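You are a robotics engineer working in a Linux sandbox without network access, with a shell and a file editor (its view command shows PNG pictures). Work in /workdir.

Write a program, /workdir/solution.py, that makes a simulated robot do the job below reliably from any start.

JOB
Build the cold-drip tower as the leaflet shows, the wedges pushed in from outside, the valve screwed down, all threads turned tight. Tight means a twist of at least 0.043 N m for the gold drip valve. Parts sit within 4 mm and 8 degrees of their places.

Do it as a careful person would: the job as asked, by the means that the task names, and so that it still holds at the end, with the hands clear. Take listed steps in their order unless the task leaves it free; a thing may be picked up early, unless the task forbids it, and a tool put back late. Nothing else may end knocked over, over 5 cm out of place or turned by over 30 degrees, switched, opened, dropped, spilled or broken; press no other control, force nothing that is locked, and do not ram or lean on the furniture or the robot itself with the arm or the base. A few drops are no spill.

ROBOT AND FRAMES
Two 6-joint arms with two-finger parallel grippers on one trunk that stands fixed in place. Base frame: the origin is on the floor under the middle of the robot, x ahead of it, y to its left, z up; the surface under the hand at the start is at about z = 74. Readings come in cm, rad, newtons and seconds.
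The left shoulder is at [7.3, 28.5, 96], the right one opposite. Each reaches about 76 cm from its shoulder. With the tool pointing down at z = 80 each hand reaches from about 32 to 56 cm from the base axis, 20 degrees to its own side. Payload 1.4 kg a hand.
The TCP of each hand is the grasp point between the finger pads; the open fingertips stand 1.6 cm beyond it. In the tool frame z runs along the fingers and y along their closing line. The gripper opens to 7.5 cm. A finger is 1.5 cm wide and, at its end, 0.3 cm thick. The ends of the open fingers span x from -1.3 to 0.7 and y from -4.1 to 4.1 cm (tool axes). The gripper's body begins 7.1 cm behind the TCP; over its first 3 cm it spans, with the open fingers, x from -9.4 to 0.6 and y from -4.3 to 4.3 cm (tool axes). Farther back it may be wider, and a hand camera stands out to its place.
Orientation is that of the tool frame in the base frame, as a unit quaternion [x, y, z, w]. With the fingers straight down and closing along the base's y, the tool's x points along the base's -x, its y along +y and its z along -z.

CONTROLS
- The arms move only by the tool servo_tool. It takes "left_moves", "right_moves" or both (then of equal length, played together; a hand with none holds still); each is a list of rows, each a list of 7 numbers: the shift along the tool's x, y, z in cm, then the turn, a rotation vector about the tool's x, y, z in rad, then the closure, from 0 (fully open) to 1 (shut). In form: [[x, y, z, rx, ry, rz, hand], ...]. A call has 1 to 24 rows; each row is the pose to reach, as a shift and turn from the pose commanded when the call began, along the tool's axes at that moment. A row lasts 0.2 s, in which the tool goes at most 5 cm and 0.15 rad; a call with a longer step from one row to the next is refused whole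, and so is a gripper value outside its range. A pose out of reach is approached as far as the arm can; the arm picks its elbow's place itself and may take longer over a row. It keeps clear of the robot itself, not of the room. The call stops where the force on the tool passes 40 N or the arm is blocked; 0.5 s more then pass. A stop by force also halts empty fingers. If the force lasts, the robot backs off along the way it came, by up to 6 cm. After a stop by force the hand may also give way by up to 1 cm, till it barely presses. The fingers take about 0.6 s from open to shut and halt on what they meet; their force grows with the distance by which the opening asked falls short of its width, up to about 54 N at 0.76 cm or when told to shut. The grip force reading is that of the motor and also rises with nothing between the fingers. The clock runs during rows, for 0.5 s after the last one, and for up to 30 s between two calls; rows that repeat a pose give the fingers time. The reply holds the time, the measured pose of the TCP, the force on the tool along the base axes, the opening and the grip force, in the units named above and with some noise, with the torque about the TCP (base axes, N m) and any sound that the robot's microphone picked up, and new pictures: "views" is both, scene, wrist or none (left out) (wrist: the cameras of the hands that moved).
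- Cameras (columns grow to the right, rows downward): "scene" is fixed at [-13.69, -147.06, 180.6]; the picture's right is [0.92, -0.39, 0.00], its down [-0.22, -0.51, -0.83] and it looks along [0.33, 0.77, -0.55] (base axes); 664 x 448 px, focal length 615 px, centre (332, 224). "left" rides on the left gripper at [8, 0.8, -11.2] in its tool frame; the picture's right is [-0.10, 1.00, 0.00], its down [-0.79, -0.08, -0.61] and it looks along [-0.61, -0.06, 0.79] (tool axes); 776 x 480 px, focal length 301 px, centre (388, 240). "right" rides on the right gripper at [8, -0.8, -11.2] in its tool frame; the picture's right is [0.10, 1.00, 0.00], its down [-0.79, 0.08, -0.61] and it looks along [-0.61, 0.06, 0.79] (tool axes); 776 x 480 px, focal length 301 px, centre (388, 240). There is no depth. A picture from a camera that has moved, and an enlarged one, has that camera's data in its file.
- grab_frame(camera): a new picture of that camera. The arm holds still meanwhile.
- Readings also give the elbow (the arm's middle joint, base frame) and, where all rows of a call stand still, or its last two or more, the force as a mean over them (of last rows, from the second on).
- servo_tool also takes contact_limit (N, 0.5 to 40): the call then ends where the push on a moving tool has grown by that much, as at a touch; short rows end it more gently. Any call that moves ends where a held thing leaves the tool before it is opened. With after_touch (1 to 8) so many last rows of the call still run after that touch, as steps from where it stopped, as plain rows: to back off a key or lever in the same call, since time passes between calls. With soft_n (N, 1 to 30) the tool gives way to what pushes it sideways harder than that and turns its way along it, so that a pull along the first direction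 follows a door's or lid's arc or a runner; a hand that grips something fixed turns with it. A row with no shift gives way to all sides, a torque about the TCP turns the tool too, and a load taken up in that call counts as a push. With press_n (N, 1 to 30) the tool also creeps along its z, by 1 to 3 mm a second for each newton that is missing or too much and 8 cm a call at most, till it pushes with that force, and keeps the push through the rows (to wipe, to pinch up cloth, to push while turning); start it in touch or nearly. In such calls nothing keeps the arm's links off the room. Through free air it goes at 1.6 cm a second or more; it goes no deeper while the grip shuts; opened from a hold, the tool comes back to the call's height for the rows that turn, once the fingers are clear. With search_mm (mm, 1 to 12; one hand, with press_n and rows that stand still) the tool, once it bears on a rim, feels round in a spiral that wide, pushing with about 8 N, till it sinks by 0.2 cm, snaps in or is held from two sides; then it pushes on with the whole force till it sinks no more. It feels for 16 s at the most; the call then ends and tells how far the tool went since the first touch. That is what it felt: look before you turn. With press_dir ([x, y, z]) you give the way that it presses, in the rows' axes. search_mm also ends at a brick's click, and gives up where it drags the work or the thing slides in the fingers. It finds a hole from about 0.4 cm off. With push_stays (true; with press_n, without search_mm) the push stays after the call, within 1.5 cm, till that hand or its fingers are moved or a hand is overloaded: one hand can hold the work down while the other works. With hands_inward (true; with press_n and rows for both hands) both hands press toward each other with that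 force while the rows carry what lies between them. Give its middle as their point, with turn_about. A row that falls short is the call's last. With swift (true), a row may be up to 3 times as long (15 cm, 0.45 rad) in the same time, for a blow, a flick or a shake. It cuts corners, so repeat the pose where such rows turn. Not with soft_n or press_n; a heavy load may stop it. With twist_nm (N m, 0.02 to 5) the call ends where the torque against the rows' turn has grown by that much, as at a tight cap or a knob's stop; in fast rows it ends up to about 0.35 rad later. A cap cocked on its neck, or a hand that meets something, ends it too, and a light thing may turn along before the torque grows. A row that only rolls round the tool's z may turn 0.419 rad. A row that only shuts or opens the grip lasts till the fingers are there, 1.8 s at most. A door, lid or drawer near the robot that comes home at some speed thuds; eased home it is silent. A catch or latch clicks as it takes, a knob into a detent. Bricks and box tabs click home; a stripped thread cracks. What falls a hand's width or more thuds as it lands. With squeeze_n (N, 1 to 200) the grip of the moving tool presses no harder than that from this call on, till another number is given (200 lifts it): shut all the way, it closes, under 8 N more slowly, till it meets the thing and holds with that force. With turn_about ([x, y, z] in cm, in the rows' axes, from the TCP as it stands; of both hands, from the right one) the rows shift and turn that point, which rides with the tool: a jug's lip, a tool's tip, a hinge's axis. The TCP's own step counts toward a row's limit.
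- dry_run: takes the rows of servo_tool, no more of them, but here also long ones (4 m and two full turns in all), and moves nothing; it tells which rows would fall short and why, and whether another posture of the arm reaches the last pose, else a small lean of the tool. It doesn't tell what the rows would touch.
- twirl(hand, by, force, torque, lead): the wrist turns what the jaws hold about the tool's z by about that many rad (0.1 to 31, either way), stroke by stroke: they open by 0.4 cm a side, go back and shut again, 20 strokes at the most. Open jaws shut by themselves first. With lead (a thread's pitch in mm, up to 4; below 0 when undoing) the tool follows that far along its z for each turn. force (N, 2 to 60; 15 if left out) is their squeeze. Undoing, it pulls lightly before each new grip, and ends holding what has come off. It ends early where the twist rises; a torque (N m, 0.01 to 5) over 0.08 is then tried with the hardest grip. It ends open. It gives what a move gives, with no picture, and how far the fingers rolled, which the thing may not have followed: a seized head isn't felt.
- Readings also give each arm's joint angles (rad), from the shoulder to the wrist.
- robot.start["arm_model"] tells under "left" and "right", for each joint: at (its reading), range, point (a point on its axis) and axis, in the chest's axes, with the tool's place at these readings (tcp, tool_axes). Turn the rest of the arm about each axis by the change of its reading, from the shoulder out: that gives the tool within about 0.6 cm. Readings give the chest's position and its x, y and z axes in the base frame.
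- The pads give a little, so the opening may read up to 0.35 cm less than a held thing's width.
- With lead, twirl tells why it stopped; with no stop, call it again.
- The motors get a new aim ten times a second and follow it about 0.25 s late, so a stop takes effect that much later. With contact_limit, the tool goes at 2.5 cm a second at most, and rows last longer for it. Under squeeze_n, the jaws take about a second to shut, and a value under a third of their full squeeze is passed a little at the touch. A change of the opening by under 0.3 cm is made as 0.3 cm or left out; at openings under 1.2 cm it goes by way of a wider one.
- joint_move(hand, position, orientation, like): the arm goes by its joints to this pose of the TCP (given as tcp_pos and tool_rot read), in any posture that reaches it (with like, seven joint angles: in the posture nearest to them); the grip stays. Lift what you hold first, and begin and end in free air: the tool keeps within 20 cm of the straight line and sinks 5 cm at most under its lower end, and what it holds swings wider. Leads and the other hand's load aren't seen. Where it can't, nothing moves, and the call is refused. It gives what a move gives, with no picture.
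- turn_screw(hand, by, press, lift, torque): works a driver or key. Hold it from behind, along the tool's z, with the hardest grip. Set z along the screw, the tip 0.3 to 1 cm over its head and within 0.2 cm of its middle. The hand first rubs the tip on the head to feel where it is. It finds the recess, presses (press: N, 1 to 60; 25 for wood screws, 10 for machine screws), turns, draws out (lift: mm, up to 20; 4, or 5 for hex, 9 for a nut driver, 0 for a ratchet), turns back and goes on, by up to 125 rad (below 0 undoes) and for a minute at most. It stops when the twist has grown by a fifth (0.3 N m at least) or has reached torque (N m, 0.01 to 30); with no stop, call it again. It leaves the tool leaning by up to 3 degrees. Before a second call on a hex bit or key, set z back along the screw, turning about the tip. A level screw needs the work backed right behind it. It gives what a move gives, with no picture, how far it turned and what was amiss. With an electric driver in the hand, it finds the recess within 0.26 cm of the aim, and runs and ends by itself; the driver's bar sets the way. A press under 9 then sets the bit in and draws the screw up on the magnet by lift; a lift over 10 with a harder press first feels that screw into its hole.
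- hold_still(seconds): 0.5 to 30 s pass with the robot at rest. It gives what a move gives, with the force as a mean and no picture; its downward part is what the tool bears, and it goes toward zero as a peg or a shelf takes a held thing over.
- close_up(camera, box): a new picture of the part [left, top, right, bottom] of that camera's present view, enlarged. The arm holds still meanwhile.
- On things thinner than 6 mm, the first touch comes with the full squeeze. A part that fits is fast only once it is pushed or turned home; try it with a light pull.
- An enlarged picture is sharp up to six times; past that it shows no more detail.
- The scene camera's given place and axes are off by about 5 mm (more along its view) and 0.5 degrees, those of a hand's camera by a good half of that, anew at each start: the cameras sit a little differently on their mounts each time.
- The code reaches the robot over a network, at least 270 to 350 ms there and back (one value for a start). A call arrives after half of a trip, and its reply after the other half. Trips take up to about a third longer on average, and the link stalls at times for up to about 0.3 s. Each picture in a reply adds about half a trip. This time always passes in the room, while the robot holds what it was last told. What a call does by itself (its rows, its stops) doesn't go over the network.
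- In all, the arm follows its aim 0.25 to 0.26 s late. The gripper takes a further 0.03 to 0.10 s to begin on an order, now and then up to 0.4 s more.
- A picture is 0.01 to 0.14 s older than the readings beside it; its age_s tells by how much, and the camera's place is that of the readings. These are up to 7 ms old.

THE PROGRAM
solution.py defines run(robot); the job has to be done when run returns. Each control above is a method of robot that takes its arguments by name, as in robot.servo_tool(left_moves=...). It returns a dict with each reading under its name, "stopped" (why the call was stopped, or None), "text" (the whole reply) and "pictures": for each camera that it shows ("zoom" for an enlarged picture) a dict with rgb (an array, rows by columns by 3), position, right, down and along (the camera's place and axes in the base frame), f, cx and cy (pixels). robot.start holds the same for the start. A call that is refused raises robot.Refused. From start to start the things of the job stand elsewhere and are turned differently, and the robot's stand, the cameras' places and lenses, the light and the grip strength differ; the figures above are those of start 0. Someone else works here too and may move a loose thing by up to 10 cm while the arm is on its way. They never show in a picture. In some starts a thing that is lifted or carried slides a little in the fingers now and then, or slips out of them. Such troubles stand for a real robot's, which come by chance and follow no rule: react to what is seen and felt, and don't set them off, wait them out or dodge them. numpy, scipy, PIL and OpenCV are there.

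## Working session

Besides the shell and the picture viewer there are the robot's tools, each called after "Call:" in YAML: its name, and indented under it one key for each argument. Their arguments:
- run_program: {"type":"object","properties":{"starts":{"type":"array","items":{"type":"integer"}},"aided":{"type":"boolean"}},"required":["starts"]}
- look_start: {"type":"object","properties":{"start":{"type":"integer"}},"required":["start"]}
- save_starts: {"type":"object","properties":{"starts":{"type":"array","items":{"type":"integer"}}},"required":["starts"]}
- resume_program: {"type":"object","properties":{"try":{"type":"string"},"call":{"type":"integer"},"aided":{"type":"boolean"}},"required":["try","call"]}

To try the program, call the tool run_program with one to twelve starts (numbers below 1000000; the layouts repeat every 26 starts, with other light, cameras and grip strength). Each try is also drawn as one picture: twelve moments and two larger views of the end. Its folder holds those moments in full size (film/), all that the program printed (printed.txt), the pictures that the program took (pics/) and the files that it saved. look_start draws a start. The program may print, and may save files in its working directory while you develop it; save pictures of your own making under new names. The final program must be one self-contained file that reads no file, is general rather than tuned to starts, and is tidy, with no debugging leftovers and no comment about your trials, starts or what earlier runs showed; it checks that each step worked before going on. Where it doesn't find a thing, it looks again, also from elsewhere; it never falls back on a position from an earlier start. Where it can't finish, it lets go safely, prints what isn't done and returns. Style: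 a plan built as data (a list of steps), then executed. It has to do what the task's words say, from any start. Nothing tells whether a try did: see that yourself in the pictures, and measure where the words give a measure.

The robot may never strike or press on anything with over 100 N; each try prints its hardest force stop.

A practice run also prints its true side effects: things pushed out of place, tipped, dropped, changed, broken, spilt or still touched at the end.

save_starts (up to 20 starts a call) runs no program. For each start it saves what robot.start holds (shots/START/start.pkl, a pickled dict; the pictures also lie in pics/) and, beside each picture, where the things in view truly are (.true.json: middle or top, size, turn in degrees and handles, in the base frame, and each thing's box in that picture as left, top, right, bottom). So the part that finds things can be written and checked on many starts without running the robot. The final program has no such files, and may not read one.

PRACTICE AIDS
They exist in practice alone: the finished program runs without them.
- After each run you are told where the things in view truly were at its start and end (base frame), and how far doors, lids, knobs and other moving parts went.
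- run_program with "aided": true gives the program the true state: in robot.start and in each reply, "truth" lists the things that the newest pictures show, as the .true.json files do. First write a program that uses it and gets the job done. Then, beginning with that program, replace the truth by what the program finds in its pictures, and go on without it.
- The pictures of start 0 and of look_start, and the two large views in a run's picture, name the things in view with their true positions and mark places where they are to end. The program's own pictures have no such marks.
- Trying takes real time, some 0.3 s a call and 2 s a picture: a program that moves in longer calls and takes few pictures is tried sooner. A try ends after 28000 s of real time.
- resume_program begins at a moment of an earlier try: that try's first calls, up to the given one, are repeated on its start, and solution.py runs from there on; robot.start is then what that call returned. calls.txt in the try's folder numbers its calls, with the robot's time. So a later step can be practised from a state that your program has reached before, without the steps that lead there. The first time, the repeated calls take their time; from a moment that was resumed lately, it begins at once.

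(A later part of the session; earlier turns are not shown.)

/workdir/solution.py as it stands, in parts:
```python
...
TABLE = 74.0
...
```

Call:
run_program:
  starts: [3,7,8,9,10,11,13,15]

```text
start 3: the program ran to its end; ended at 2584 s after 1631 calls; force stops 0; side effects: none; picture: runs/032_start3/film.png
truly, at the start (base frame, cm): walnut tower base middle [41.9, -13.9, 75.0], turned 87.0 degrees; walnut upright middle [55.2, 17.3, 86.3], turned -90.0 degrees; bamboo wedge middle [27.0, -11.3, 74.9], turned -16.0 degrees; walnut upright middle [55.3, 8.3, 86.3], turned -90.0 degrees; bamboo wedge middle [53.8, -17.5, 74.9], turned 14.0 degrees; short walnut shelf middle [24.7, 7.0, 75.8], turned -120.0 degrees; long walnut shelf middle [36.7, 16.1, 75.7], turned -82.0 degrees; gold drip dish middle [29.7, -39.2, 74.7], turned -103.0 degrees; small glass carafe middle [24.0, -59.0, 77.1], turned 49.0 degrees; white carafe collar middle [46.7, -62.6, 74.9], turned 111.0 degrees; short brewing glass middle [35.8, -48.7, 76.6], turned 93.0 degrees; steel tea basket middle [24.5, -24.6, 76.3], turned 177.0 degrees; white drip spreader middle [59.1, -44.5, 75.0], turned -30.0 degrees; tall blue water glass middle [60.3, -57.7, 77.7], turned -112.0 degrees; round walnut lid middle [47.5, -37.1, 74.8], turned -54.0 degrees; gold drip valve middle [55.4, -30.4, 74.8], turned -136.0 degrees
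truly, at the end (base frame, cm): walnut tower base middle [33.0, -7.6, 75.0], turned -161.0 degrees; walnut upright middle [26.2, -9.9, 86.3], turned -161.0 degrees; bamboo wedge middle [19.5, -12.0, 74.9], turned -12.0 degrees; walnut upright middle [39.8, -5.2, 86.3], turned -161.0 degrees; bamboo wedge middle [25.8, -10.1, 97.1], turned -161.0 degrees; short walnut shelf middle [33.0, -7.6, 86.2], turned -161.0 degrees; long walnut shelf middle [33.0, -7.6, 95.6], turned -161.0 degrees; gold drip dish middle [32.9, -7.7, 76.2], turned -34.0 degrees; small glass carafe middle [32.9, -7.8, 79.0], turned 130.0 degrees; white carafe collar middle [32.8, -7.9, 82.1], turned -166.0 degrees; short brewing glass middle [33.0, -7.6, 86.9], turned -38.0 degrees; steel tea basket middle [33.0, -7.7, 88.1], turned 152.0 degrees; white drip spreader middle [33.1, -7.6, 90.8], turned 21.0 degrees; tall blue water glass middle [60.3, -57.7, 77.7], turned -112.0 degrees; round walnut lid middle [47.5, -37.1, 74.8], turned -54.0 degrees; gold drip valve middle [55.4, -30.4, 74.8], turned -136.0 degrees
set the base: the base does not go into its place
set the base: the base does not go into its place
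set the base: the base does not go into its place
short shelf: the fingers do not get to the short shelf
first wedge: the wedge is not where it was
second wedge: no hand can bring the wedge to its place
second wedge: no hand can bring the wedge to its place
second wedge: no hand can bring the wedge to its place
second wedge: no hand can bring the wedge to its place
second wedge: no hand can bring the wedge to its place
Not done: second wedge, press the second wedge home, blue glass, lid, valve, screw the valve down, see to the first wedge, see to the second wedge

start 7: the program ran to its end; ended at 1973 s after 1106 calls; force stops 0; side effects: none; picture: runs/032_start7/film.png
truly, at the start (base frame, cm): walnut tower base middle [47.2, -14.8, 75.0], turned -93.0 degrees; walnut upright middle [62.3, 27.0, 86.3], turned -62.0 degrees; bamboo wedge middle [32.6, -14.8, 74.9], turned 115.0 degrees; walnut upright middle [66.5, 19.0, 86.3], turned -62.0 degrees; bamboo wedge middle [57.5, -15.5, 74.9], turned -165.0 degrees; short walnut shelf middle [33.3, 4.2, 75.5], turned 99.0 degrees; long walnut shelf middle [33.1, 30.7, 74.6], turned 101.0 degrees; gold drip dish middle [55.5, 1.5, 74.7], turned 173.0 degrees; small glass carafe middle [28.8, -44.0, 77.1], turned -19.0 degrees; white carafe collar middle [29.3, -31.8, 74.9], turned 30.0 degrees; short brewing glass middle [50.6, -38.5, 76.6], turned 159.0 degrees; steel tea basket middle [60.4, -32.3, 76.3], turned 47.0 degrees; white drip spreader middle [39.4, -57.7, 75.0], turned -109.0 degrees; tall blue water glass middle [29.1, -22.8, 77.7], turned 50.0 degrees; round walnut lid middle [38.9, -38.5, 74.8], turned -51.0 degrees; gold drip valve middle [28.1, -52.5, 74.8], turned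 -163.0 degrees
truly, at the end (base frame, cm): walnut tower base middle [32.2, -12.0, 75.0], turned 0.0 degrees; walnut upright middle [25.0, -11.9, 86.3], turned 179.0 degrees; bamboo wedge middle [39.8, -12.1, 97.1], turned 0.0 degrees; walnut upright middle [39.4, -12.1, 86.3], turned 179.0 degrees; bamboo wedge middle [24.5, -11.9, 97.1], turned 178.0 degrees; short walnut shelf middle [32.2, -12.0, 86.2], turned -1.0 degrees; long walnut shelf middle [32.2, -12.0, 95.6], turned -1.0 degrees; gold drip dish middle [32.2, -12.1, 76.2], turned -112.0 degrees; small glass carafe middle [32.0, -12.2, 79.0], turned 26.0 degrees; white carafe collar middle [32.1, -12.2, 82.1], turned -180.0 degrees; short brewing glass middle [32.1, -11.9, 86.9], turned 158.0 degrees; steel tea basket middle [32.2, -11.9, 88.1], turned 47.0 degrees; white drip spreader middle [32.2, -11.9, 90.8], turned -80.0 degrees; tall blue water glass middle [32.1, -12.0, 97.4], turned -136.0 degrees; round walnut lid middle [32.1, -12.0, 101.3], turned -115.0 degrees; gold drip valve middle [32.1, -12.0, 99.6], turned -6.0 degrees

start 8: the program ran to its end; ended at 1471 s after 1186 calls; force stops 0; side effects: dt dish on the floor; picture: runs/032_start8/film.png
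truly, at the start (base frame, cm): walnut tower base middle [59.7, 5.9, 75.0], turned -119.0 degrees; walnut upright middle [71.8, 41.2, 86.3], turned -90.0 degrees; bamboo wedge middle [42.3, 5.8, 74.9], turned -161.0 degrees; walnut upright middle [71.7, 32.2, 86.3], turned -90.0 degrees; bamboo wedge middle [41.3, -28.8, 74.9], turned 81.0 degrees; short walnut shelf middle [35.2, 30.5, 75.8], turned 101.0 degrees; long walnut shelf middle [47.4, 33.6, 75.8], turned 80.0 degrees; gold drip dish middle [35.5, -4.9, 74.7], turned -180.0 degrees; small glass carafe middle [38.8, -44.9, 77.1], turned -132.0 degrees; white carafe collar middle [49.8, -27.9, 74.9], turned -25.0 degrees; short brewing glass middle [32.5, -29.2, 76.6], turned 22.0 degrees; steel tea basket middle [59.8, -17.0, 76.3], turned 162.0 degrees; white drip spreader middle [50.3, -39.1, 75.0], turned 116.0 degrees; tall blue water glass middle [50.4, -48.6, 77.7], turned -66.0 degrees; round walnut lid middle [68.0, -12.2, 74.8], turned -97.0 degrees; gold drip valve middle [45.7, -9.4, 74.8], turned 147.0 degrees
truly, at the end (base frame, cm): walnut tower base middle [33.4, -10.3, 75.0], turned -110.0 degrees; walnut upright middle [35.8, -3.5, 86.3], turned -110.0 degrees; bamboo wedge middle [42.3, 5.8, 74.9], turned -161.0 degrees; walnut upright middle [30.9, -17.1, 86.3], turned -110.0 degrees; bamboo wedge middle [41.3, -28.8, 74.9], turned 81.0 degrees; short walnut shelf middle [35.2, 30.5, 75.8], turned 101.0 degrees; long walnut shelf middle [47.4, 33.6, 75.8], turned 80.0 degrees; gold drip dish middle [22.7, -47.7, 0.8], turned 165.0 degrees; small glass carafe middle [38.8, -44.9, 77.1], turned -132.0 degrees; white carafe collar middle [49.8, -27.9, 74.9], turned -25.0 degrees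; short brewing glass middle [32.5, -29.2, 76.6], turned 22.0 degrees; steel tea basket middle [59.8, -17.0, 76.3], turned 162.0 degrees; white drip spreader middle [50.3, -39.1, 75.0], turned 116.0 degrees; tall blue water glass middle [50.4, -48.6, 77.7], turned -66.0 degrees; round walnut lid middle [68.0, -12.2, 74.8], turned -97.0 degrees; gold drip valve middle [45.7, -9.4, 74.8], turned 147.0 degrees
set the base: the dish is not to be seen in its place
dish: the dish is not to be seen
dish: the dish is not to be seen
dish: the dish is not to be seen
dish: the dish is not to be seen
dish: the dish is not to be seen
Not done: dish, carafe, collar, short shelf, brewing glass, basket, spreader, long shelf, first wedge, press the first wedge home, second wedge, press the second wedge home, blue glass, lid, valve, screw the valve down, see to the first wedge, see to the second wedge

start 9: the program ran to its end; ended at 2576 s after 2135 calls; force stops 0; side effects: none; picture: runs/032_start9/film.png
truly, at the start (base frame, cm): walnut tower base middle [31.9, 5.2, 75.0], turned -167.0 degrees; walnut upright middle [46.0, 38.3, 86.3], turned -81.0 degrees; walnut upright middle [47.4, 29.4, 86.3], turned -81.0 degrees; bamboo wedge middle [28.1, -5.3, 74.9], turned 7.0 degrees; short walnut shelf middle [24.5, 27.9, 75.8], turned -98.0 degrees; long walnut shelf middle [33.4, 26.7, 75.8], turned -98.0 degrees; gold drip dish middle [22.5, -20.3, 74.7], turned -19.0 degrees; small glass carafe middle [40.2, -31.1, 77.1], turned -129.0 degrees; white carafe collar middle [30.9, -11.1, 74.9], turned -155.0 degrees; short brewing glass middle [51.3, -15.9, 76.6], turned -56.0 degrees; steel tea basket middle [54.8, -29.2, 76.3], turned 26.0 degrees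; white drip spreader middle [42.5, -8.3, 75.0], turned 176.0 degrees; tall blue water glass middle [35.0, -49.7, 77.7], turned -6.0 degrees; round walnut lid middle [32.6, -22.8, 74.8], turned -84.0 degrees; gold drip valve middle [21.9, -43.1, 74.8], turned 178.0 degrees; beech shelf rest middle [29.0, 27.3, 74.6], turned -98.0 degrees
truly, at the end (base frame, cm): walnut tower base middle [31.9, 5.2, 75.0], turned -167.0 degrees; walnut upright middle [24.8, 3.7, 86.3], turned -167.0 degrees; walnut upright middle [38.9, 6.8, 86.3], turned -167.0 degrees; bamboo wedge middle [24.4, 3.6, 97.1], turned -167.0 degrees; short walnut shelf middle [31.9, 5.2, 86.2], turned -167.0 degrees; long walnut shelf middle [31.9, 5.2, 95.6], turned -168.0 degrees; gold drip dish middle [31.8, 5.2, 76.2], turned -142.0 degrees; small glass carafe middle [31.8, 5.1, 79.0], turned 34.0 degrees; short brewing glass middle [31.8, 5.2, 86.9], turned -59.0 degrees; steel tea basket middle [31.7, 5.3, 88.1], turned 39.0 degrees; white drip spreader middle [31.7, 5.2, 90.8], turned -157.0 degrees; tall blue water glass middle [35.0, -49.7, 77.7], turned -6.0 degrees; round walnut lid middle [32.6, -22.8, 74.8], turned -84.0 degrees; gold drip valve middle [21.9, -43.1, 74.8], turned 178.0 degrees; beech shelf rest middle [28.9, 27.3, 74.6], turned -98.0 degrees; beech valve rest middle [43.6, -39.0, 78.1], turned -90.0 degrees
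second wedge: the wedge is not to be seen
second wedge: the wedge is not to be seen
second wedge: the wedge is not to be seen
second wedge: the wedge is not to be seen
second wedge: the wedge is not to be seen
Not done: second wedge, press the second wedge home, blue glass, lid, valve, screw the valve down, see to the first wedge, see to the second wedge

start 10: the program ran to its end; ended at 1487 s after 874 calls; force stops 0; side effects: none; picture: runs/032_start10/film.png
truly, at the start (base frame, cm): walnut tower base middle [44.1, -8.9, 75.0], turned 152.0 degrees; walnut upright middle [51.6, 21.8, 86.3], turned -83.0 degrees; bamboo wedge middle [26.5, -9.2, 74.9], turned 177.0 degrees; walnut upright middle [52.7, 12.8, 86.3], turned -83.0 degrees; bamboo wedge middle [51.7, -26.2, 74.9], turned 39.0 degrees; short walnut shelf middle [23.7, 9.7, 75.6], turned -110.0 degrees; long walnut shelf middle [38.4, 20.7, 75.4], turned -114.0 degrees; gold drip dish middle [36.7, -40.2, 74.7], turned -45.0 degrees; small glass carafe middle [20.6, -46.3, 77.1], turned -168.0 degrees; white carafe collar middle [52.2, -64.7, 74.9], turned -100.0 degrees; short brewing glass middle [44.8, -30.0, 76.6], turned -89.0 degrees; steel tea basket middle [58.7, -44.1, 76.3], turned -2.0 degrees; white drip spreader middle [40.5, -49.6, 75.0], turned -157.0 degrees; tall blue water glass middle [28.4, -26.9, 77.7], turned 106.0 degrees; round walnut lid middle [32.5, -59.1, 74.8], turned 170.0 degrees; gold drip valve middle [54.4, -34.0, 74.8], turned -105.0 degrees
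truly, at the end (base frame, cm): walnut tower base middle [33.3, -13.1, 75.3], turned 171.0 degrees; walnut upright middle [40.7, -14.3, 86.4], turned 170.0 degrees; bamboo wedge middle [21.2, -15.5, 74.9], turned -171.0 degrees; walnut upright middle [26.5, -12.0, 86.9], turned 171.0 degrees; short walnut shelf middle [33.7, -13.2, 86.5], turned -9.0 degrees; long walnut shelf middle [34.0, -13.2, 95.9], turned 170.0 degrees; gold drip dish middle [33.2, -13.3, 76.6], turned 156.0 degrees; small glass carafe middle [33.3, -13.4, 79.3], turned -103.0 degrees; white carafe collar middle [33.5, -13.4, 82.5], turned 27.0 degrees; short brewing glass middle [33.6, -13.1, 87.3], turned -99.0 degrees; steel tea basket middle [33.7, -13.1, 88.5], turned 3.0 degrees; white drip spreader middle [33.8, -13.1, 91.1], turned 178.0 degrees; tall blue water glass middle [28.4, -26.9, 77.7], turned 106.0 degrees; round walnut lid middle [32.5, -59.1, 74.8], turned 170.0 degrees; gold drip valve middle [54.4, -34.0, 74.8], turned -105.0 degrees; beech valve rest middle [48.6, -54.0, 78.1], turned -90.0 degrees
set the base: the wedge is not where it was
second wedge: no hand can bring the wedge to its place
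second wedge: no hand can bring the wedge to its place
second wedge: no hand can bring the wedge to its place
second wedge: no hand can bring the wedge to its place
second wedge: no hand can bring the wedge to its place
Not done: second wedge, press the second wedge home, blue glass, lid, valve, screw the valve down, see to the first wedge, see to the second wedge

start 11: the program ran to its end; ended at 93 s after 40 calls; force stops 0; side effects: none; picture: runs/032_start11/film.png
truly, at the start (base frame, cm): walnut tower base middle [61.3, -2.2, 75.0], turned -88.0 degrees; walnut upright middle [57.6, 31.3, 86.3], turned -82.0 degrees; bamboo wedge middle [30.7, -7.1, 74.9], turned 131.0 degrees; walnut upright middle [58.8, 22.4, 86.3], turned -82.0 degrees; bamboo wedge middle [54.5, -33.7, 74.9], turned -75.0 degrees; short walnut shelf middle [34.1, 18.6, 75.6], turned -115.0 degrees; long walnut shelf middle [47.6, 20.0, 75.8], turned -90.0 degrees; gold drip dish middle [43.3, -27.7, 74.7], turned -107.0 degrees; small glass carafe middle [60.9, -52.8, 77.1], turned -131.0 degrees; white carafe collar middle [39.0, -52.6, 74.9], turned 70.0 degrees; short brewing glass middle [56.5, -25.8, 76.6], turned -138.0 degrees; steel tea basket middle [48.6, -12.1, 76.3], turned -150.0 degrees; white drip spreader middle [48.2, -44.3, 75.0], turned 13.0 degrees; tall blue water glass middle [67.3, -42.7, 77.7], turned 46.0 degrees; round walnut lid middle [80.0, -28.3, 74.8], turned -97.0 degrees; gold drip valve middle [29.7, -41.3, 74.8], turned -148.0 degrees
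truly, at the end (base frame, cm): walnut tower base middle [61.3, -2.2, 75.0], turned -88.0 degrees; walnut upright middle [57.6, 31.3, 86.3], turned -82.0 degrees; bamboo wedge middle [30.7, -7.1, 74.9], turned 131.0 degrees; walnut upright middle [58.8, 22.4, 86.3], turned -82.0 degrees; bamboo wedge middle [54.5, -33.7, 74.9], turned -75.0 degrees; short walnut shelf middle [34.1, 18.6, 75.6], turned -115.0 degrees; long walnut shelf middle [47.6, 20.0, 75.8], turned -90.0 degrees; gold drip dish middle [43.3, -27.7, 74.7], turned -107.0 degrees; small glass carafe middle [60.9, -52.8, 77.1], turned -131.0 degrees; white carafe collar middle [39.0, -52.6, 74.9], turned 70.0 degrees; short brewing glass middle [56.5, -25.8, 76.6], turned -138.0 degrees; steel tea basket middle [48.6, -12.1, 76.3], turned -150.0 degrees; white drip spreader middle [48.2, -44.3, 75.0], turned 13.0 degrees; tall blue water glass middle [67.3, -42.7, 77.7], turned 46.0 degrees; round walnut lid middle [80.0, -28.3, 74.8], turned -97.0 degrees; beech shelf rest middle [43.1, 20.0, 74.6], turned -90.0 degrees
EXC

start 13: the program ran to its end; ended at 1949 s after 1097 calls; force stops 0; side effects: none; picture: runs/032_start13/film.png
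truly, at the start (base frame, cm): walnut tower base middle [33.7, -12.0, 75.0], turned -9.0 degrees; walnut upright middle [59.1, 23.2, 86.3], turned -129.0 degrees; bamboo wedge middle [26.1, -1.1, 74.9], turned 16.0 degrees; walnut upright middle [53.5, 16.2, 86.3], turned -129.0 degrees; bamboo wedge middle [49.4, -11.3, 74.9], turned 151.0 degrees; short walnut shelf middle [29.7, 17.7, 75.8], turned -104.0 degrees; long walnut shelf middle [41.0, 12.0, 75.8], turned -105.0 degrees; gold drip dish middle [50.8, -42.9, 74.7], turned 90.0 degrees; small glass carafe middle [28.9, -41.4, 77.1], turned -71.0 degrees; white carafe collar middle [35.6, -52.9, 74.9], turned -97.0 degrees; short brewing glass middle [25.0, -25.6, 76.6], turned 28.0 degrees; steel tea basket middle [39.7, -44.3, 76.3], turned -90.0 degrees; white drip spreader middle [59.0, -54.7, 75.0], turned -127.0 degrees; tall blue water glass middle [48.5, -33.6, 77.7], turned 11.0 degrees; round walnut lid middle [32.8, -65.2, 74.8], turned 73.0 degrees; gold drip valve middle [53.3, -18.2, 74.8], turned 123.0 degrees
truly, at the end (base frame, cm): walnut tower base middle [30.9, -12.0, 75.0], turned 10.0 degrees; walnut upright middle [38.0, -10.8, 86.3], turned -170.0 degrees; bamboo wedge middle [38.5, -10.7, 97.1], turned 10.0 degrees; walnut upright middle [23.7, -13.2, 86.3], turned -170.0 degrees; bamboo wedge middle [23.3, -13.3, 97.1], turned -170.0 degrees; short walnut shelf middle [30.8, -12.0, 86.2], turned -170.0 degrees; long walnut shelf middle [30.8, -12.0, 95.6], turned -170.0 degrees; short brewing glass middle [30.8, -12.0, 86.9], turned -7.0 degrees; steel tea basket middle [30.9, -12.0, 88.1], turned -21.0 degrees; white drip spreader middle [30.9, -12.0, 90.8], turned 3.0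 degrees; tall blue water glass middle [30.7, -12.0, 97.4], turned -69.0 degrees; round walnut lid middle [30.8, -12.0, 101.3], turned 70.0 degrees; gold drip valve middle [30.7, -12.0, 99.6], turned 174.0 degrees; beech valve rest middle [48.6, -54.0, 78.1], turned -90.0 degrees
second wedge: the wedge is not where it was

start 15: the program ran to its end; ended at 1981 s after 1156 calls; force stops 0; side effects: none; picture: runs/032_start15/film.png
truly, at the start (base frame, cm): walnut tower base middle [45.2, 3.7, 75.0], turned -175.0 degrees; walnut upright middle [61.2, 44.6, 86.3], turned -69.0 degrees; bamboo wedge middle [44.6, -17.5, 74.9], turned 179.0 degrees; walnut upright middle [64.4, 36.2, 86.3], turned -69.0 degrees; bamboo wedge middle [29.5, 9.2, 74.9], turned 14.0 degrees; short walnut shelf middle [29.8, 39.1, 75.5], turned -95.0 degrees; long walnut shelf middle [37.8, 30.7, 75.8], turned -95.0 degrees; gold drip dish middle [46.9, -40.5, 74.7], turned -139.0 degrees; small glass carafe middle [31.1, -33.5, 77.1], turned 14.0 degrees; white carafe collar middle [26.5, -25.7, 74.9], turned 71.0 degrees; short brewing glass middle [34.9, -22.8, 76.6], turned -124.0 degrees; steel tea basket middle [54.2, -12.9, 76.3], turned -131.0 degrees; white drip spreader middle [68.2, -34.4, 75.0], turned 35.0 degrees; tall blue water glass middle [46.9, 19.5, 77.7], turned -154.0 degrees; round walnut lid middle [33.9, -12.9, 74.8], turned -178.0 degrees; gold drip valve middle [40.8, -38.9, 74.8], turned -108.0 degrees
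truly, at the end (base frame, cm): walnut tower base middle [32.4, -5.6, 75.0], turned 71.0 degrees; walnut upright middle [30.0, -12.3, 86.3], turned -109.0 degrees; bamboo wedge middle [29.9, -12.8, 97.1], turned -108.0 degrees; walnut upright middle [34.7, 1.3, 86.3], turned -109.0 degrees; bamboo wedge middle [34.9, 1.8, 97.1], turned 73.0 degrees; short walnut shelf middle [32.4, -5.5, 86.2], turned -109.0 degrees; long walnut shelf middle [32.3, -5.5, 95.6], turned 71.0 degrees; gold drip dish middle [32.2, -5.6, 76.2], turned -53.0 degrees; small glass carafe middle [32.1, -5.7, 79.0], turned -95.0 degrees; white carafe collar middle [32.2, -5.6, 82.1], turned -38.0 degrees; short brewing glass middle [32.3, -5.5, 86.9], turned 111.0 degrees; steel tea basket middle [32.2, -5.5, 88.1], turned -75.0 degrees; white drip spreader middle [32.2, -5.6, 90.8], turned 30.0 degrees; tall blue water glass middle [32.2, -5.5, 97.4], turned -14.0 degrees; round walnut lid middle [32.3, -5.6, 101.3], turned 67.0 degrees; gold drip valve middle [32.2, -5.5, 99.6], turned 82.0 degrees
```

```bash
cd /workdir && cp solution.py tmp/sol_032.py
sort -k2 -n tmp/mon.txt | tail -1; tail -12 runs/032_start11/log.txt | cut -c1-160; for s in 3 8 10; do echo "== $s"; grep -v "steer\|cams\|SNAP" runs/032_start$s/log.txt | awk '$1<330' | cut -c1-130 | head -32; done
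```

```text
11:29:51 1201 2783 0.50
    travel(arm, arm.solve(clear_of(arm, space_for(arm), tool, [-tool[:3, 2]], least=8.0)))
    ~~~~~~^^^^^^^^^^^^^^^^^^^^^^^^^^^^^^^^^^^^^^^^^^^^^^^^^^^^^^^^^^^^^^^^^^^^^^^^^^^^^^^^
  File "solution.py", line 1655, in travel
    way = space_for(arm).route(joints)
  File "solution.py", line 1186, in route
    if self.passable(start, goal, clear):
       ~~~~~~~~~~~~~^^^^^^^^^^^^^^^^^^^^
  File "solution.py", line 1172, in passable
    path = np.linspace(a, b, 3 + int(np.abs(b - a) @ JOINT_LEVERS / 2.0))
                                 ~~~^^^^^^^^^^^^^^^^^^^^^^^^^^^^^^^^^^^^
ValueError: cannot convert float NaN to integer

== 3
   0    0.0 STEP look over the table
 106  129.6 STEP choose the site
 107  161.0 STEP set the base
 107  161.0 PICK base right cost 0.46 tilt 30 [ 41.89 -13.56  75.  ]
 120  185.8   held [-0.75  0.22  0.4  -3.38 -1.24  4.59] w 2.62
 120  185.8 PLACE the table
 150  234.4   DROP base False gate 0.3 out 1.22 [28.2  4.9]  r:bas81 r:bas77
 178  276.8   DROP base False gate 0.3 out 1.19 [26.8  6.3]  r:bas77 r:bas79
 206  319.2   DROP base False gate 0.3 out 1.24 [27.6  6.3]  r:bas77 r:bas77
 234  361.4   DROP base False gate 0.3 out 1.19 [26.  5.]  r:bas76 r:bas77
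 262  404.0   DROP base False gate 0.3 out 1.2 [26.7  6.4]  r:bas76 r:bas76
 290  446.4   DROP base False gate 0.3 out 1.22 [27.5  6.7]  r:bas79 r:bas76
 318  488.8   DROP base False gate 0.3 out 1.2 [26.7  4.5]  r:bas77 r:bas77
== 8
   0    0.0 STEP look over the table
  72   78.4 STEP choose the site
  73   99.5 STEP set the base
  73   99.5 PICK dish right cost 0.57 tilt 30 [35.85 -5.1  74.74]
  88  135.6   held [ 0.41 -0.04  1.03 -0.35  3.36 -0.15] w 5.71
  88  135.6 PLACE the table
  99  154.4   DROP dish True gate 0.3 out 0.12 [1.2 0.7]  r:dis87
 103  161.4 TROUBLE the dish is not to be seen in its place
 103  161.4   check [  0.5   0.4  -1.2  -1.3 -10.3   2.1]  r:dis5! r:dis3! r:dis12!
 106  170.0 PICK base left cost 0.58 tilt 38 [60.13  5.67 75.  ]
 121  202.2   held [-0.68 -0.47  1.09  1.37 -0.37 -0.64] w 2.62
 121  202.2 PLACE the table
 132  219.5   DROP base True gate 0.3 out 0.13 [ 1.5 -1.3]  l:bas87
 136  226.8   check [ 0.6  0.7 -1.7  4.6  4.5  0.4]  l:bas94
 137  228.7 STEP first upright
 137  228.7 PICK upright left cost 3.62 tilt 55 [72.33 31.97 86.32]
 151  255.0   held [-0.15 -0.2  -0.85 -3.19  4.38 -3.39] w 1.15
 151  255.0 PLACE first upright
 173  288.1   DROP upright True gate 1.6 out 1.29 [0.1 0.2]  l:bas- l:upr99 r:bas84 r:upr83
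 181  300.5   check [ 0.4 -0.  -0.1 -2.9 -1.5 -1.7] l:bas- l:upr80 r:bas89 r:upr98
 182  303.1 STEP second upright
 182  303.1 PICK upright left cost 1.4 tilt 55 [72.37 41.   86.31]
 198  334.1   held [-1.36 -1.13  0.09  2.26 -0.38 -6.01] w 1.15
 198  334.1 PLACE second upright
 217  362.0   DROP upright True gate 1.6 out 1.37 [-0.2  0.4]  l:bas- l:upr96 r:bas91 r:upr99
 224  371.4   check [-0.4  0.  -0.3 -1.4 -4.4 -1.5] l:bas- l:upr91 r:bas88 r:upr99
 225  374.1 STEP dish
== 10
   0    0.0 STEP look over the table
  68  100.2 STEP choose the site
  69  131.6 STEP set the base
  69  131.6 PICK wedge right cost 2.07 tilt 15 [27.28 -9.31 74.89]
  75  146.8 TROUBLE the wedge is not where it was
  78  155.8 PICK base right cost 0.47 tilt 30 [44.98 -9.16 75.  ]
  93  186.1   held [-0.78 -0.09 -0.17  1.19 -4.27  1.46] w 2.64
  93  186.1 PLACE the table
 106  206.4   DROP base False gate 0.3 out 0.61 [-0.6 -1.8]  r:bas97 r:bas96
 110  214.2   check [ -1.   -1.3  -4.4  -5.  -31.   -2.1]  r:bas96
 111  216.2 STEP first upright
 111  216.2 PICK upright left cost 0.72 tilt 55 [52.77 21.63 86.29]
 125  243.2   held [ 1.03  0.35  0.13 -4.94  4.61 -1.42] w 1.16
 125  243.2 PLACE first upright
 162  303.9   DROP upright True gate 1.6 out 1.31 [ 0.1 -0.5]  l:bas- l:upr99 r:bas86 r:upr96
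 170  315.9   check [ 0.2 -0.1  0.1  1.5 -7.2  8.5] l:bas- l:upr67 r:bas87 r:upr98
 171  318.6 STEP second upright
 171  318.6 PICK upright left cost 0.49 tilt 25 [53.97 12.6  86.3 ]
 186  347.5   held [ 0.32  0.93 -1.05 -5.16  3.19 -1.41] w 1.16
 186  347.5 PLACE second upright
 213  394.9   DROP upright True gate 1.6 out 1.21 [-0.1  0.1]  l:bas78 l:upr99 r:bas85 r:upr80
 221  406.7   check [-0.5  0.3 -0.1 -2.2  2.8 -5. ] :bas81 l:upr92 r:bas89 r:upr85
 222  409.7 STEP dish
 222  409.7 PICK dish right cost 1.97 tilt 15 [ 37.3  -40.59  74.73]
 239  444.6   held [-0.44  0.03 -0.2  -2.13 -2.13  3.5 ] w 5.68
 239  444.6 PLACE dish
 264  495.8   DROP dish True gate 0.45 out 0.25 [1.  0.3]  r:bas93 r:dis96 l:bas88 l:dis78
 272  508.6   check [ -0.1   0.3   0.2   0.1   0.3 -11.2] bas89 r:dis100 l:bas94 l:dis82
 273  511.4 STEP carafe
 273  511.4 PICK carafe right cost 1.21 tilt 15 [ 21.04 -46.62  77.1 ]
 290  548.5   held [ 0.21  0.19 -0.46 -4.62  1.09  0.61] w 4.92
 290  548.5 PLACE carafe
```

```bash
cd /workdir && head -8 runs/032_start11/log.txt | cut -c1-140; grep -A14 Traceback runs/032_start11/log.txt | grep "File" | cut -c1-90; awk '$1>=120 && $1<=152' runs/032_start3/log.txt | cut -c1-140 | sed -n '3,5p;12,14p'; grep -v "steer\|cams\|SNAP\|DROP\|held\|check" runs/032_start3/log.txt | awk '$1>=330' | cut -c1-110 | sed -n '1,12p'; grep -v "steer\|cams\|SNAP\|DROP\|held\|check" runs/032_start3/log.txt | grep -A9 "STEP first wedge" | cut -c1-110; cat src/50_planning.py src/70_site.py
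```

```text
   0    0.0 STEP look over the table
  38   55.2 SNAP look over the table cpu 14
  38   55.2 STEP choose the site
  39   86.5 SNAP choose the site cpu 73
  39   86.5 STEP set the base
  39   86.5 PICK lid right cost 216.8 tilt 30 [ 79.9  -28.43  74.87]
  40   93.0 Traceback (most recent call last):
  File "solution.py", line 2512, in run
  File "solution.py", line 2512, in run
  File "solution.py", line 2437, in run
  File "solution.py", line 2437, in <genexpr>
  File "solution.py", line 2437, in <lambda>
  File "solution.py", line 2470, in <lambda>
 125  194.5   cams [[47.0, -16.0, 85.0]]
 127  198.8   steer r base z2.22 [-2.9 -0.6 -2.2] [-2  8  1] x1.0 F [1.9, -0.4, -0.2] w 2.62 r:bas83 r:upr90 r:upr54 r:rac97 r:sho74 r:res- 
 129  201.8   steer r base z1.77 [  2.   -0.7 -10.7] [ -1 -18   8] x5.4 F [-0.5, -2.2, 4.6] w 2.62  r:bas80
 146  227.7   steer r base z1.66 [13.9  2.8 -9.6] [ 14 -57  19] x4.8 F [-1.0, 0.5, 0.8] w 2.65  r:bas83
 150  234.4   DROP base False gate 0.3 out 1.22 [28.2  4.9]  r:bas81 r:bas77
 346  531.2 TROUBLE the base does not go into its place
 350  543.1 PLACE the table
 577  885.7 TROUBLE the base does not go into its place
 580  895.2 PLACE the table
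 795 1222.2 TROUBLE the base does not go into its place
 796 1225.5 PLACE the table
 821 1264.4 STEP first upright
 821 1264.4 PICK upright left cost 0.57 tilt 40 [55.11 17.77 86.3 ]
 835 1289.6 PLACE first upright
 874 1354.5 STEP second upright
 874 1354.5 PICK upright left cost 0.59 tilt 40 [55.23  8.75 86.31]
 890 1387.1 PLACE second upright
1432 2291.1 STEP first wedge
1432 2291.1 PICK wedge left cost 1.1 tilt 20 [30.32 68.61 74.88]
1437 2302.2 TROUBLE the wedge is not where it was
1441 2314.7 PICK wedge right cost 5.3 tilt 20 [ 53.77 -17.07  74.86]
1463 2352.8 PLACE first wedge
1511 2426.9 STEP press the first wedge home
1529 2465.9 STEP second wedge
1620 2550.8 TROUBLE no hand can bring the wedge to its place
1623 2561.3 TROUBLE no hand can bring the wedge to its place
1624 2564.6 TROUBLE no hand can bring the wedge to its place


# ---------------------------------------------------------------- keeping clear

TRUNK = Shape([((-25, 15.5), (-43, 43), (70, 87.5)), ((-25, 7), (-7, 7), (70, 170))], lines=box_lines(-25, 15.5, 43, 70, 170))
SHOULDER_ROOM, TRUNK_GUARD, CRUISING_HEIGHT = 8.5, 1.2, 9.0
JOINT_LEVERS = np.array([45, 45, 45, 30, 22, 16])


class Space:
    """The room as one arm meets it, with a given opening and load; things maps each obstacle to its pose."""

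    def __init__(self, arm, things, opening=None, load=None, other=None):
        self.arm, self.opening, self.load = arm, opening, load
        self.solids = [(thing.shape, inverse(where)) for thing, where in things.items()]
        self.other = other.balls(other.joints, load=load_of(other)) if other else None

    def clearance(self, joints, enough=3.0, wary=False):
        """The least distance to anything for each row of joint angles, told up to enough.

        A wary count makes less of the distances of what is not steered by sight: all but the fingertips and the load."""
        centres, radii = self.arm.balls(joints, self.opening, self.load)
        gaps = np.minimum(centres[..., 2] - TABLE - radii, enough)
        hand = slice(len(radii) - sum(map(len, LINK_BALLS.values())))
        own = np.linalg.norm(centres[:, hand, :2] - self.arm.tool.outer[:2, 3], axis=2) - SHOULDER_ROOM - radii[hand]
        gaps[:, hand] = np.minimum(gaps[:, hand], np.minimum(own, self.from_guard(joints, centres[:, hand]) - radii[hand]))
        low, high = centres.min((0, 1)), centres.max((0, 1))
        for shape, back in self.solids + [(TRUNK, np.eye(4))]:
            middle = back[:3, :3].T @ (shape.middle - back[:3, 3])
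            if np.linalg.norm(middle - np.clip(middle, low, high)) > shape.radius + enough + 4:
                continue
            local = centres @ back[:3, :3].T + back[:3, 3]
            near = np.maximum(shape.low - local, local - shape.high).max(2) < enough + radii
            gaps[near] = np.minimum(gaps[near], shape.distance(local[near]) - np.broadcast_to(radii, near.shape)[near])
        if self.other:
            for centre, radius in zip(*coarse(self.other[0][0], self.other[1])):
                gaps = np.minimum(gaps, np.linalg.norm(centres - centre, axis=2) - radii - radius - 1.5)
        return (gaps * np.where(wary & (radii > 0.45), 0.6, 1.0)).min(1)

    def from_guard(self, joints, points):
        """How far rows of points of the hand are from the zone about the trunk that the robot, going by its readings, keeps out of."""
        arm, result, near = self.arm, np.full(points.shape[:2], np.inf), (points[..., 0] < 25) & (points[..., 2] < 97)
        rows = near.any(1)
        if rows.any():
            joints = np.reshape(joints, (-1, 6))[rows]
            as_read = arm.nominal_shoulder @ chain(arm.tool.readings_for(joints))[:, 6] @ np.linalg.inv(arm.tool.outer @ chain(joints)[:, 6])
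            points = points[rows] @ as_read[:, :3, :3].swapaxes(1, 2) + as_read[:, None, :3, 3]
            result[near] = TRUNK.distance(points[near[rows]]) - TRUNK_GUARD
        return result

    def height(self, joints):
        """How far the lowest point is above the table, for each row of joint angles."""
        centres, radii = self.arm.balls(joints, self.opening, self.load)
        return (centres[..., 2] - radii).min(1) - TABLE

    def passable(self, a, b, clear):
        """Whether all postures on the straight way between two are clear."""
        path = np.linspace(a, b, 3 + int(np.abs(b - a) @ JOINT_LEVERS / 2.0))
        return clear(path[::4]) and clear(path)

    def route(self, goal):
        """Postures to pass on a way to the goal that keeps clear of what is known, and above what may not be."""
        start = self.arm.joints
        ends = np.array([start, goal])
        room, height = self.clearance(ends) - 0.15, self.height(ends) - 0.3

        def clear(path):
            away = np.linalg.norm((path[:, None] - ends) * JOINT_LEVERS, axis=2)
            return ((self.height(path) >= np.minimum((height + 0.2 * np.maximum(away - 8, 0)).min(1), CRUISING_HEIGHT)).all()
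                    and (self.clearance(path) >= np.minimum((room + 0.08 * np.maximum(away - 3, 0)).min(1), 2.2)).all())

        if self.passable(start, goal, clear):
            return [goal]
        random = np.random.default_rng(0)
        trees = [[(start, None)], [(goal, None)]]
        for attempt in range(500):
            grown, other = trees[attempt % 2], trees[1 - attempt % 2]
            share, wildness = random.uniform() ** 2, 0.1 + attempt / 300
            via = grown[0][0] + share * (other[0][0] - grown[0][0]) + wildness * random.normal(size=6) * (1, 1, 1, 1, 0.5, 1)
            via += random.uniform() * np.array([0, -0.7, 0.5, 0, 0, 0])
            if self.arm.margin(via[None])[0] < 0.02 or not clear(via[None]):
                continue
            links = [min(tree, key=lambda node: np.abs(node[0] - via).sum()) for tree in (grown, other)]
            if not self.passable(links[0][0], via, clear):
                continue
            grown.append((via, links[0]))
            if self.passable(via, links[1][0], clear):
                way = branch(grown[-1])[::-1] + branch(links[1])
                return self.shortened(way[::-1] if attempt % 2 else way, clear)
        raise Blocked(f'there is no clear way for the {self.arm.side} arm')

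    def shortened(self, way, clear):
        result = [0]
        while result[-1] < len(way) - 1:
            result.append(next(i for i in range(len(way) - 1, result[-1], -1)
                               if i == result[-1] + 1 or self.passable(way[result[-1]], way[i], clear)))
        return [way[i] for i in result[1:]]


def branch(node):
    return [node[0]] + (branch(node[1]) if node[1] else [])


def coarse(centres, radii):
    """Fewer, larger balls that cover the given ones."""
    result, left = [], np.ones(len(radii), bool)
    while left.any():
        i = np.flatnonzero(left)[radii[left].argmax()]
        reach = np.linalg.norm(centres - centres[i], axis=1) + radii
        covered = left & (reach <= max(radii[i], 3.0) + 0.5)
        result.append((centres[i], reach[covered].max()))
        left &= ~covered
    return map(np.array, zip(*result))


def load_of(arm):
    """Points of what an arm holds, in its tool's frame."""
    return carry(arm.held.local, arm.held.shape.hull) if arm.held else None


# ---------------------------------------------------------------- choosing where to build

Standin = namedtuple('Standin', 'name shape')
Rehearsal = namedtuple('Rehearsal', 'cost aside giving')
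Rehearsal.__doc__ = "What building at a site costs, the parts to put aside first, and each kind's costs at its seat."
STOPOVER_COST = 2.5
TABLE_EDGE, SITE_GAP = 19.0, 1.5
HARDEST_FIRST = ('first wedge', 'second wedge', 'short shelf', 'long shelf', 'valve', 'lid')


def room_at(shape, where, things):
    """The gap between a shape at a pose and the nearest of some things."""
    back = inverse(where)
    return min([shape.distance(carry(back @ there, thing.shape.hull)).min() for thing, there in things.items()
                if np.linalg.norm(carry(back @ there, thing.shape.middle) - shape.middle) < shape.radius + thing.shape.radius + 6] + [6.0])


def move_cost(arms, kind, taking, giving):
    """The cost of bringing a part, directly or by way of the table."""
    detour = np.min(taking) + np.min(giving) + STOPOVER_COST if kind != 'upright' else np.inf
    return min(best_move(arms, kind, taking, giving).cost, detour)


def movable(thing):
    """Whether a thing is a part that lies flat on the table and may be put aside."""
    return thing.kind in GRASPS and thing.kind not in ('upright', 'valve') and thing.pose[2, 3] < TABLE + 0.3


def clearing_costs(world, loose):
    """What it costs to put each movable part aside before the building begins."""
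    return {thing: min(np.min([taking_costs(arm, thing, where, obstacles(world, thing)) for arm in world.arms]), 40) + STOPOVER_COST + 1
            for thing, where in loose.items() if movable(thing)}


def remoteness(x, y):
    """How far a spot lies from the middle of the area in which both hands work best."""
    return np.hypot((x - 33) / 6, (y + 6) / 11)


def rehearse(world, site, loose, clearing, limit=np.inf):
    """Goes through the building at a site among the loose things in thought, until the cost passes a limit."""
    aside = [thing for thing in clearing if room_at(SHAPES['base'], site, {thing: loose[thing]}) < SITE_GAP]
    total, poses, rooms, givings = remoteness(*site[:2, 3]) ** 2 + sum(clearing[thing] for thing in aside), {'base': site}, {}, {}
    things = {**{thing: where for thing, where in loose.items() if thing not in aside}, Standin('base', SHAPES['base']): site}
    for name, seat in SEATS.items():
        part = next((thing for thing in things if thing in loose and thing.kind == seat.kind), None)
        things = {thing: where for thing, where in things.items() if thing is not part}
        rooms[name], poses[name] = (part, things), seat_pose(seat, poses)
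        things = {**things, Standin(name, SHAPES[seat.kind]): poses[name]}
    for name in sorted(SEATS, key=lambda name: name not in HARDEST_FIRST):
        part, things = rooms[name]
        giving = givings[SEATS[name].kind] = [giving_costs(arm, SEATS[name], poses, things) for arm in world.arms]
        cost = np.min(giving)
        total += 20 * (cost > TOO_COSTLY)
        if part and cost < TOO_COSTLY:
            early = clearing.get(part, np.inf) + cost
            cost = move_cost(world.arms, part.kind, [taking_costs(arm, part, part.pose, things) for arm in world.arms], giving)
            aside += [part] * bool(early < cost - 1)
            cost = min(cost, early)
        total += min(cost, 30)
        if total > limit:
            return Rehearsal(np.inf, aside, givings)
    for name in ('first wedge', 'second wedge'):
        total += min(np.min([clamping_costs(arm, poses[name], rooms[name][1]) for arm in world.arms]), 20)
    return Rehearsal(total + best_stroke(world.arms, poses['valve'], rooms['lid'][1])[0], aside, givings)


def sites(loose):
    """Poses for the base, each unlike those before it; first the handy ones that have room around them and need little clearing."""
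    spots, half = np.array(list(itertools.product(np.arange(25, 47, 1.5), np.arange(-39, 31, 1.5)))), SHAPES['base'].high[:2]
    options = []
    for yaw in np.arange(0, 180, 10) * DEG:
        axes = turn(Z * yaw)[:2, :2]
        ranks = remoteness(*spots.T) + 0.3 * abs(np.cos(yaw)) + 99 * (spots[:, 0] - np.abs(axes[0]) @ half < TABLE_EDGE)
        for thing, where in loose.items():
            points = carry(where, thing.shape.hull)
            gaps = np.linalg.norm(np.maximum(np.abs((spots @ axes)[:, None] - points[:, :2] @ axes) - half, 0), axis=2)
            crowding = 0.3 * np.exp(-np.maximum(gaps - 0.6 * np.minimum(points[:, 2] - TABLE, 8), 0).min(1) / 2.5)
            ranks += np.where(gaps.min(1) < SITE_GAP, 0.8 if movable(thing) else 99, crowding)
        options += [(rank, *spot, yaw) for rank, spot in zip(ranks, spots) if rank < 99]
    chosen = np.zeros((0, 3))
    for _, *site in sorted(options):
        if (np.hypot(np.linalg.norm(chosen[:, :2] - site[:2], axis=1) / 4, wrap(chosen[:, 2] - site[2], np.pi) / 0.3) > 1).all():
            chosen = np.vstack([chosen, site])
            yield flat_pose(*site)
```

```bash
cd /workdir && python3 - <<'E'
from PIL import Image
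ims=[Image.open(f'runs/032_start{s}/pics/000_scene.png').convert('RGB') for s in (3,8,9,10,11,15)]
W,H=600,405;c=Image.new('RGB',(3*W,2*H))
for i,im in enumerate(ims): c.paste(im.resize((W,H)),(i%3*W,i//3*H))
c.save('tmp/v.png')
E
```

```text
(no output)
```

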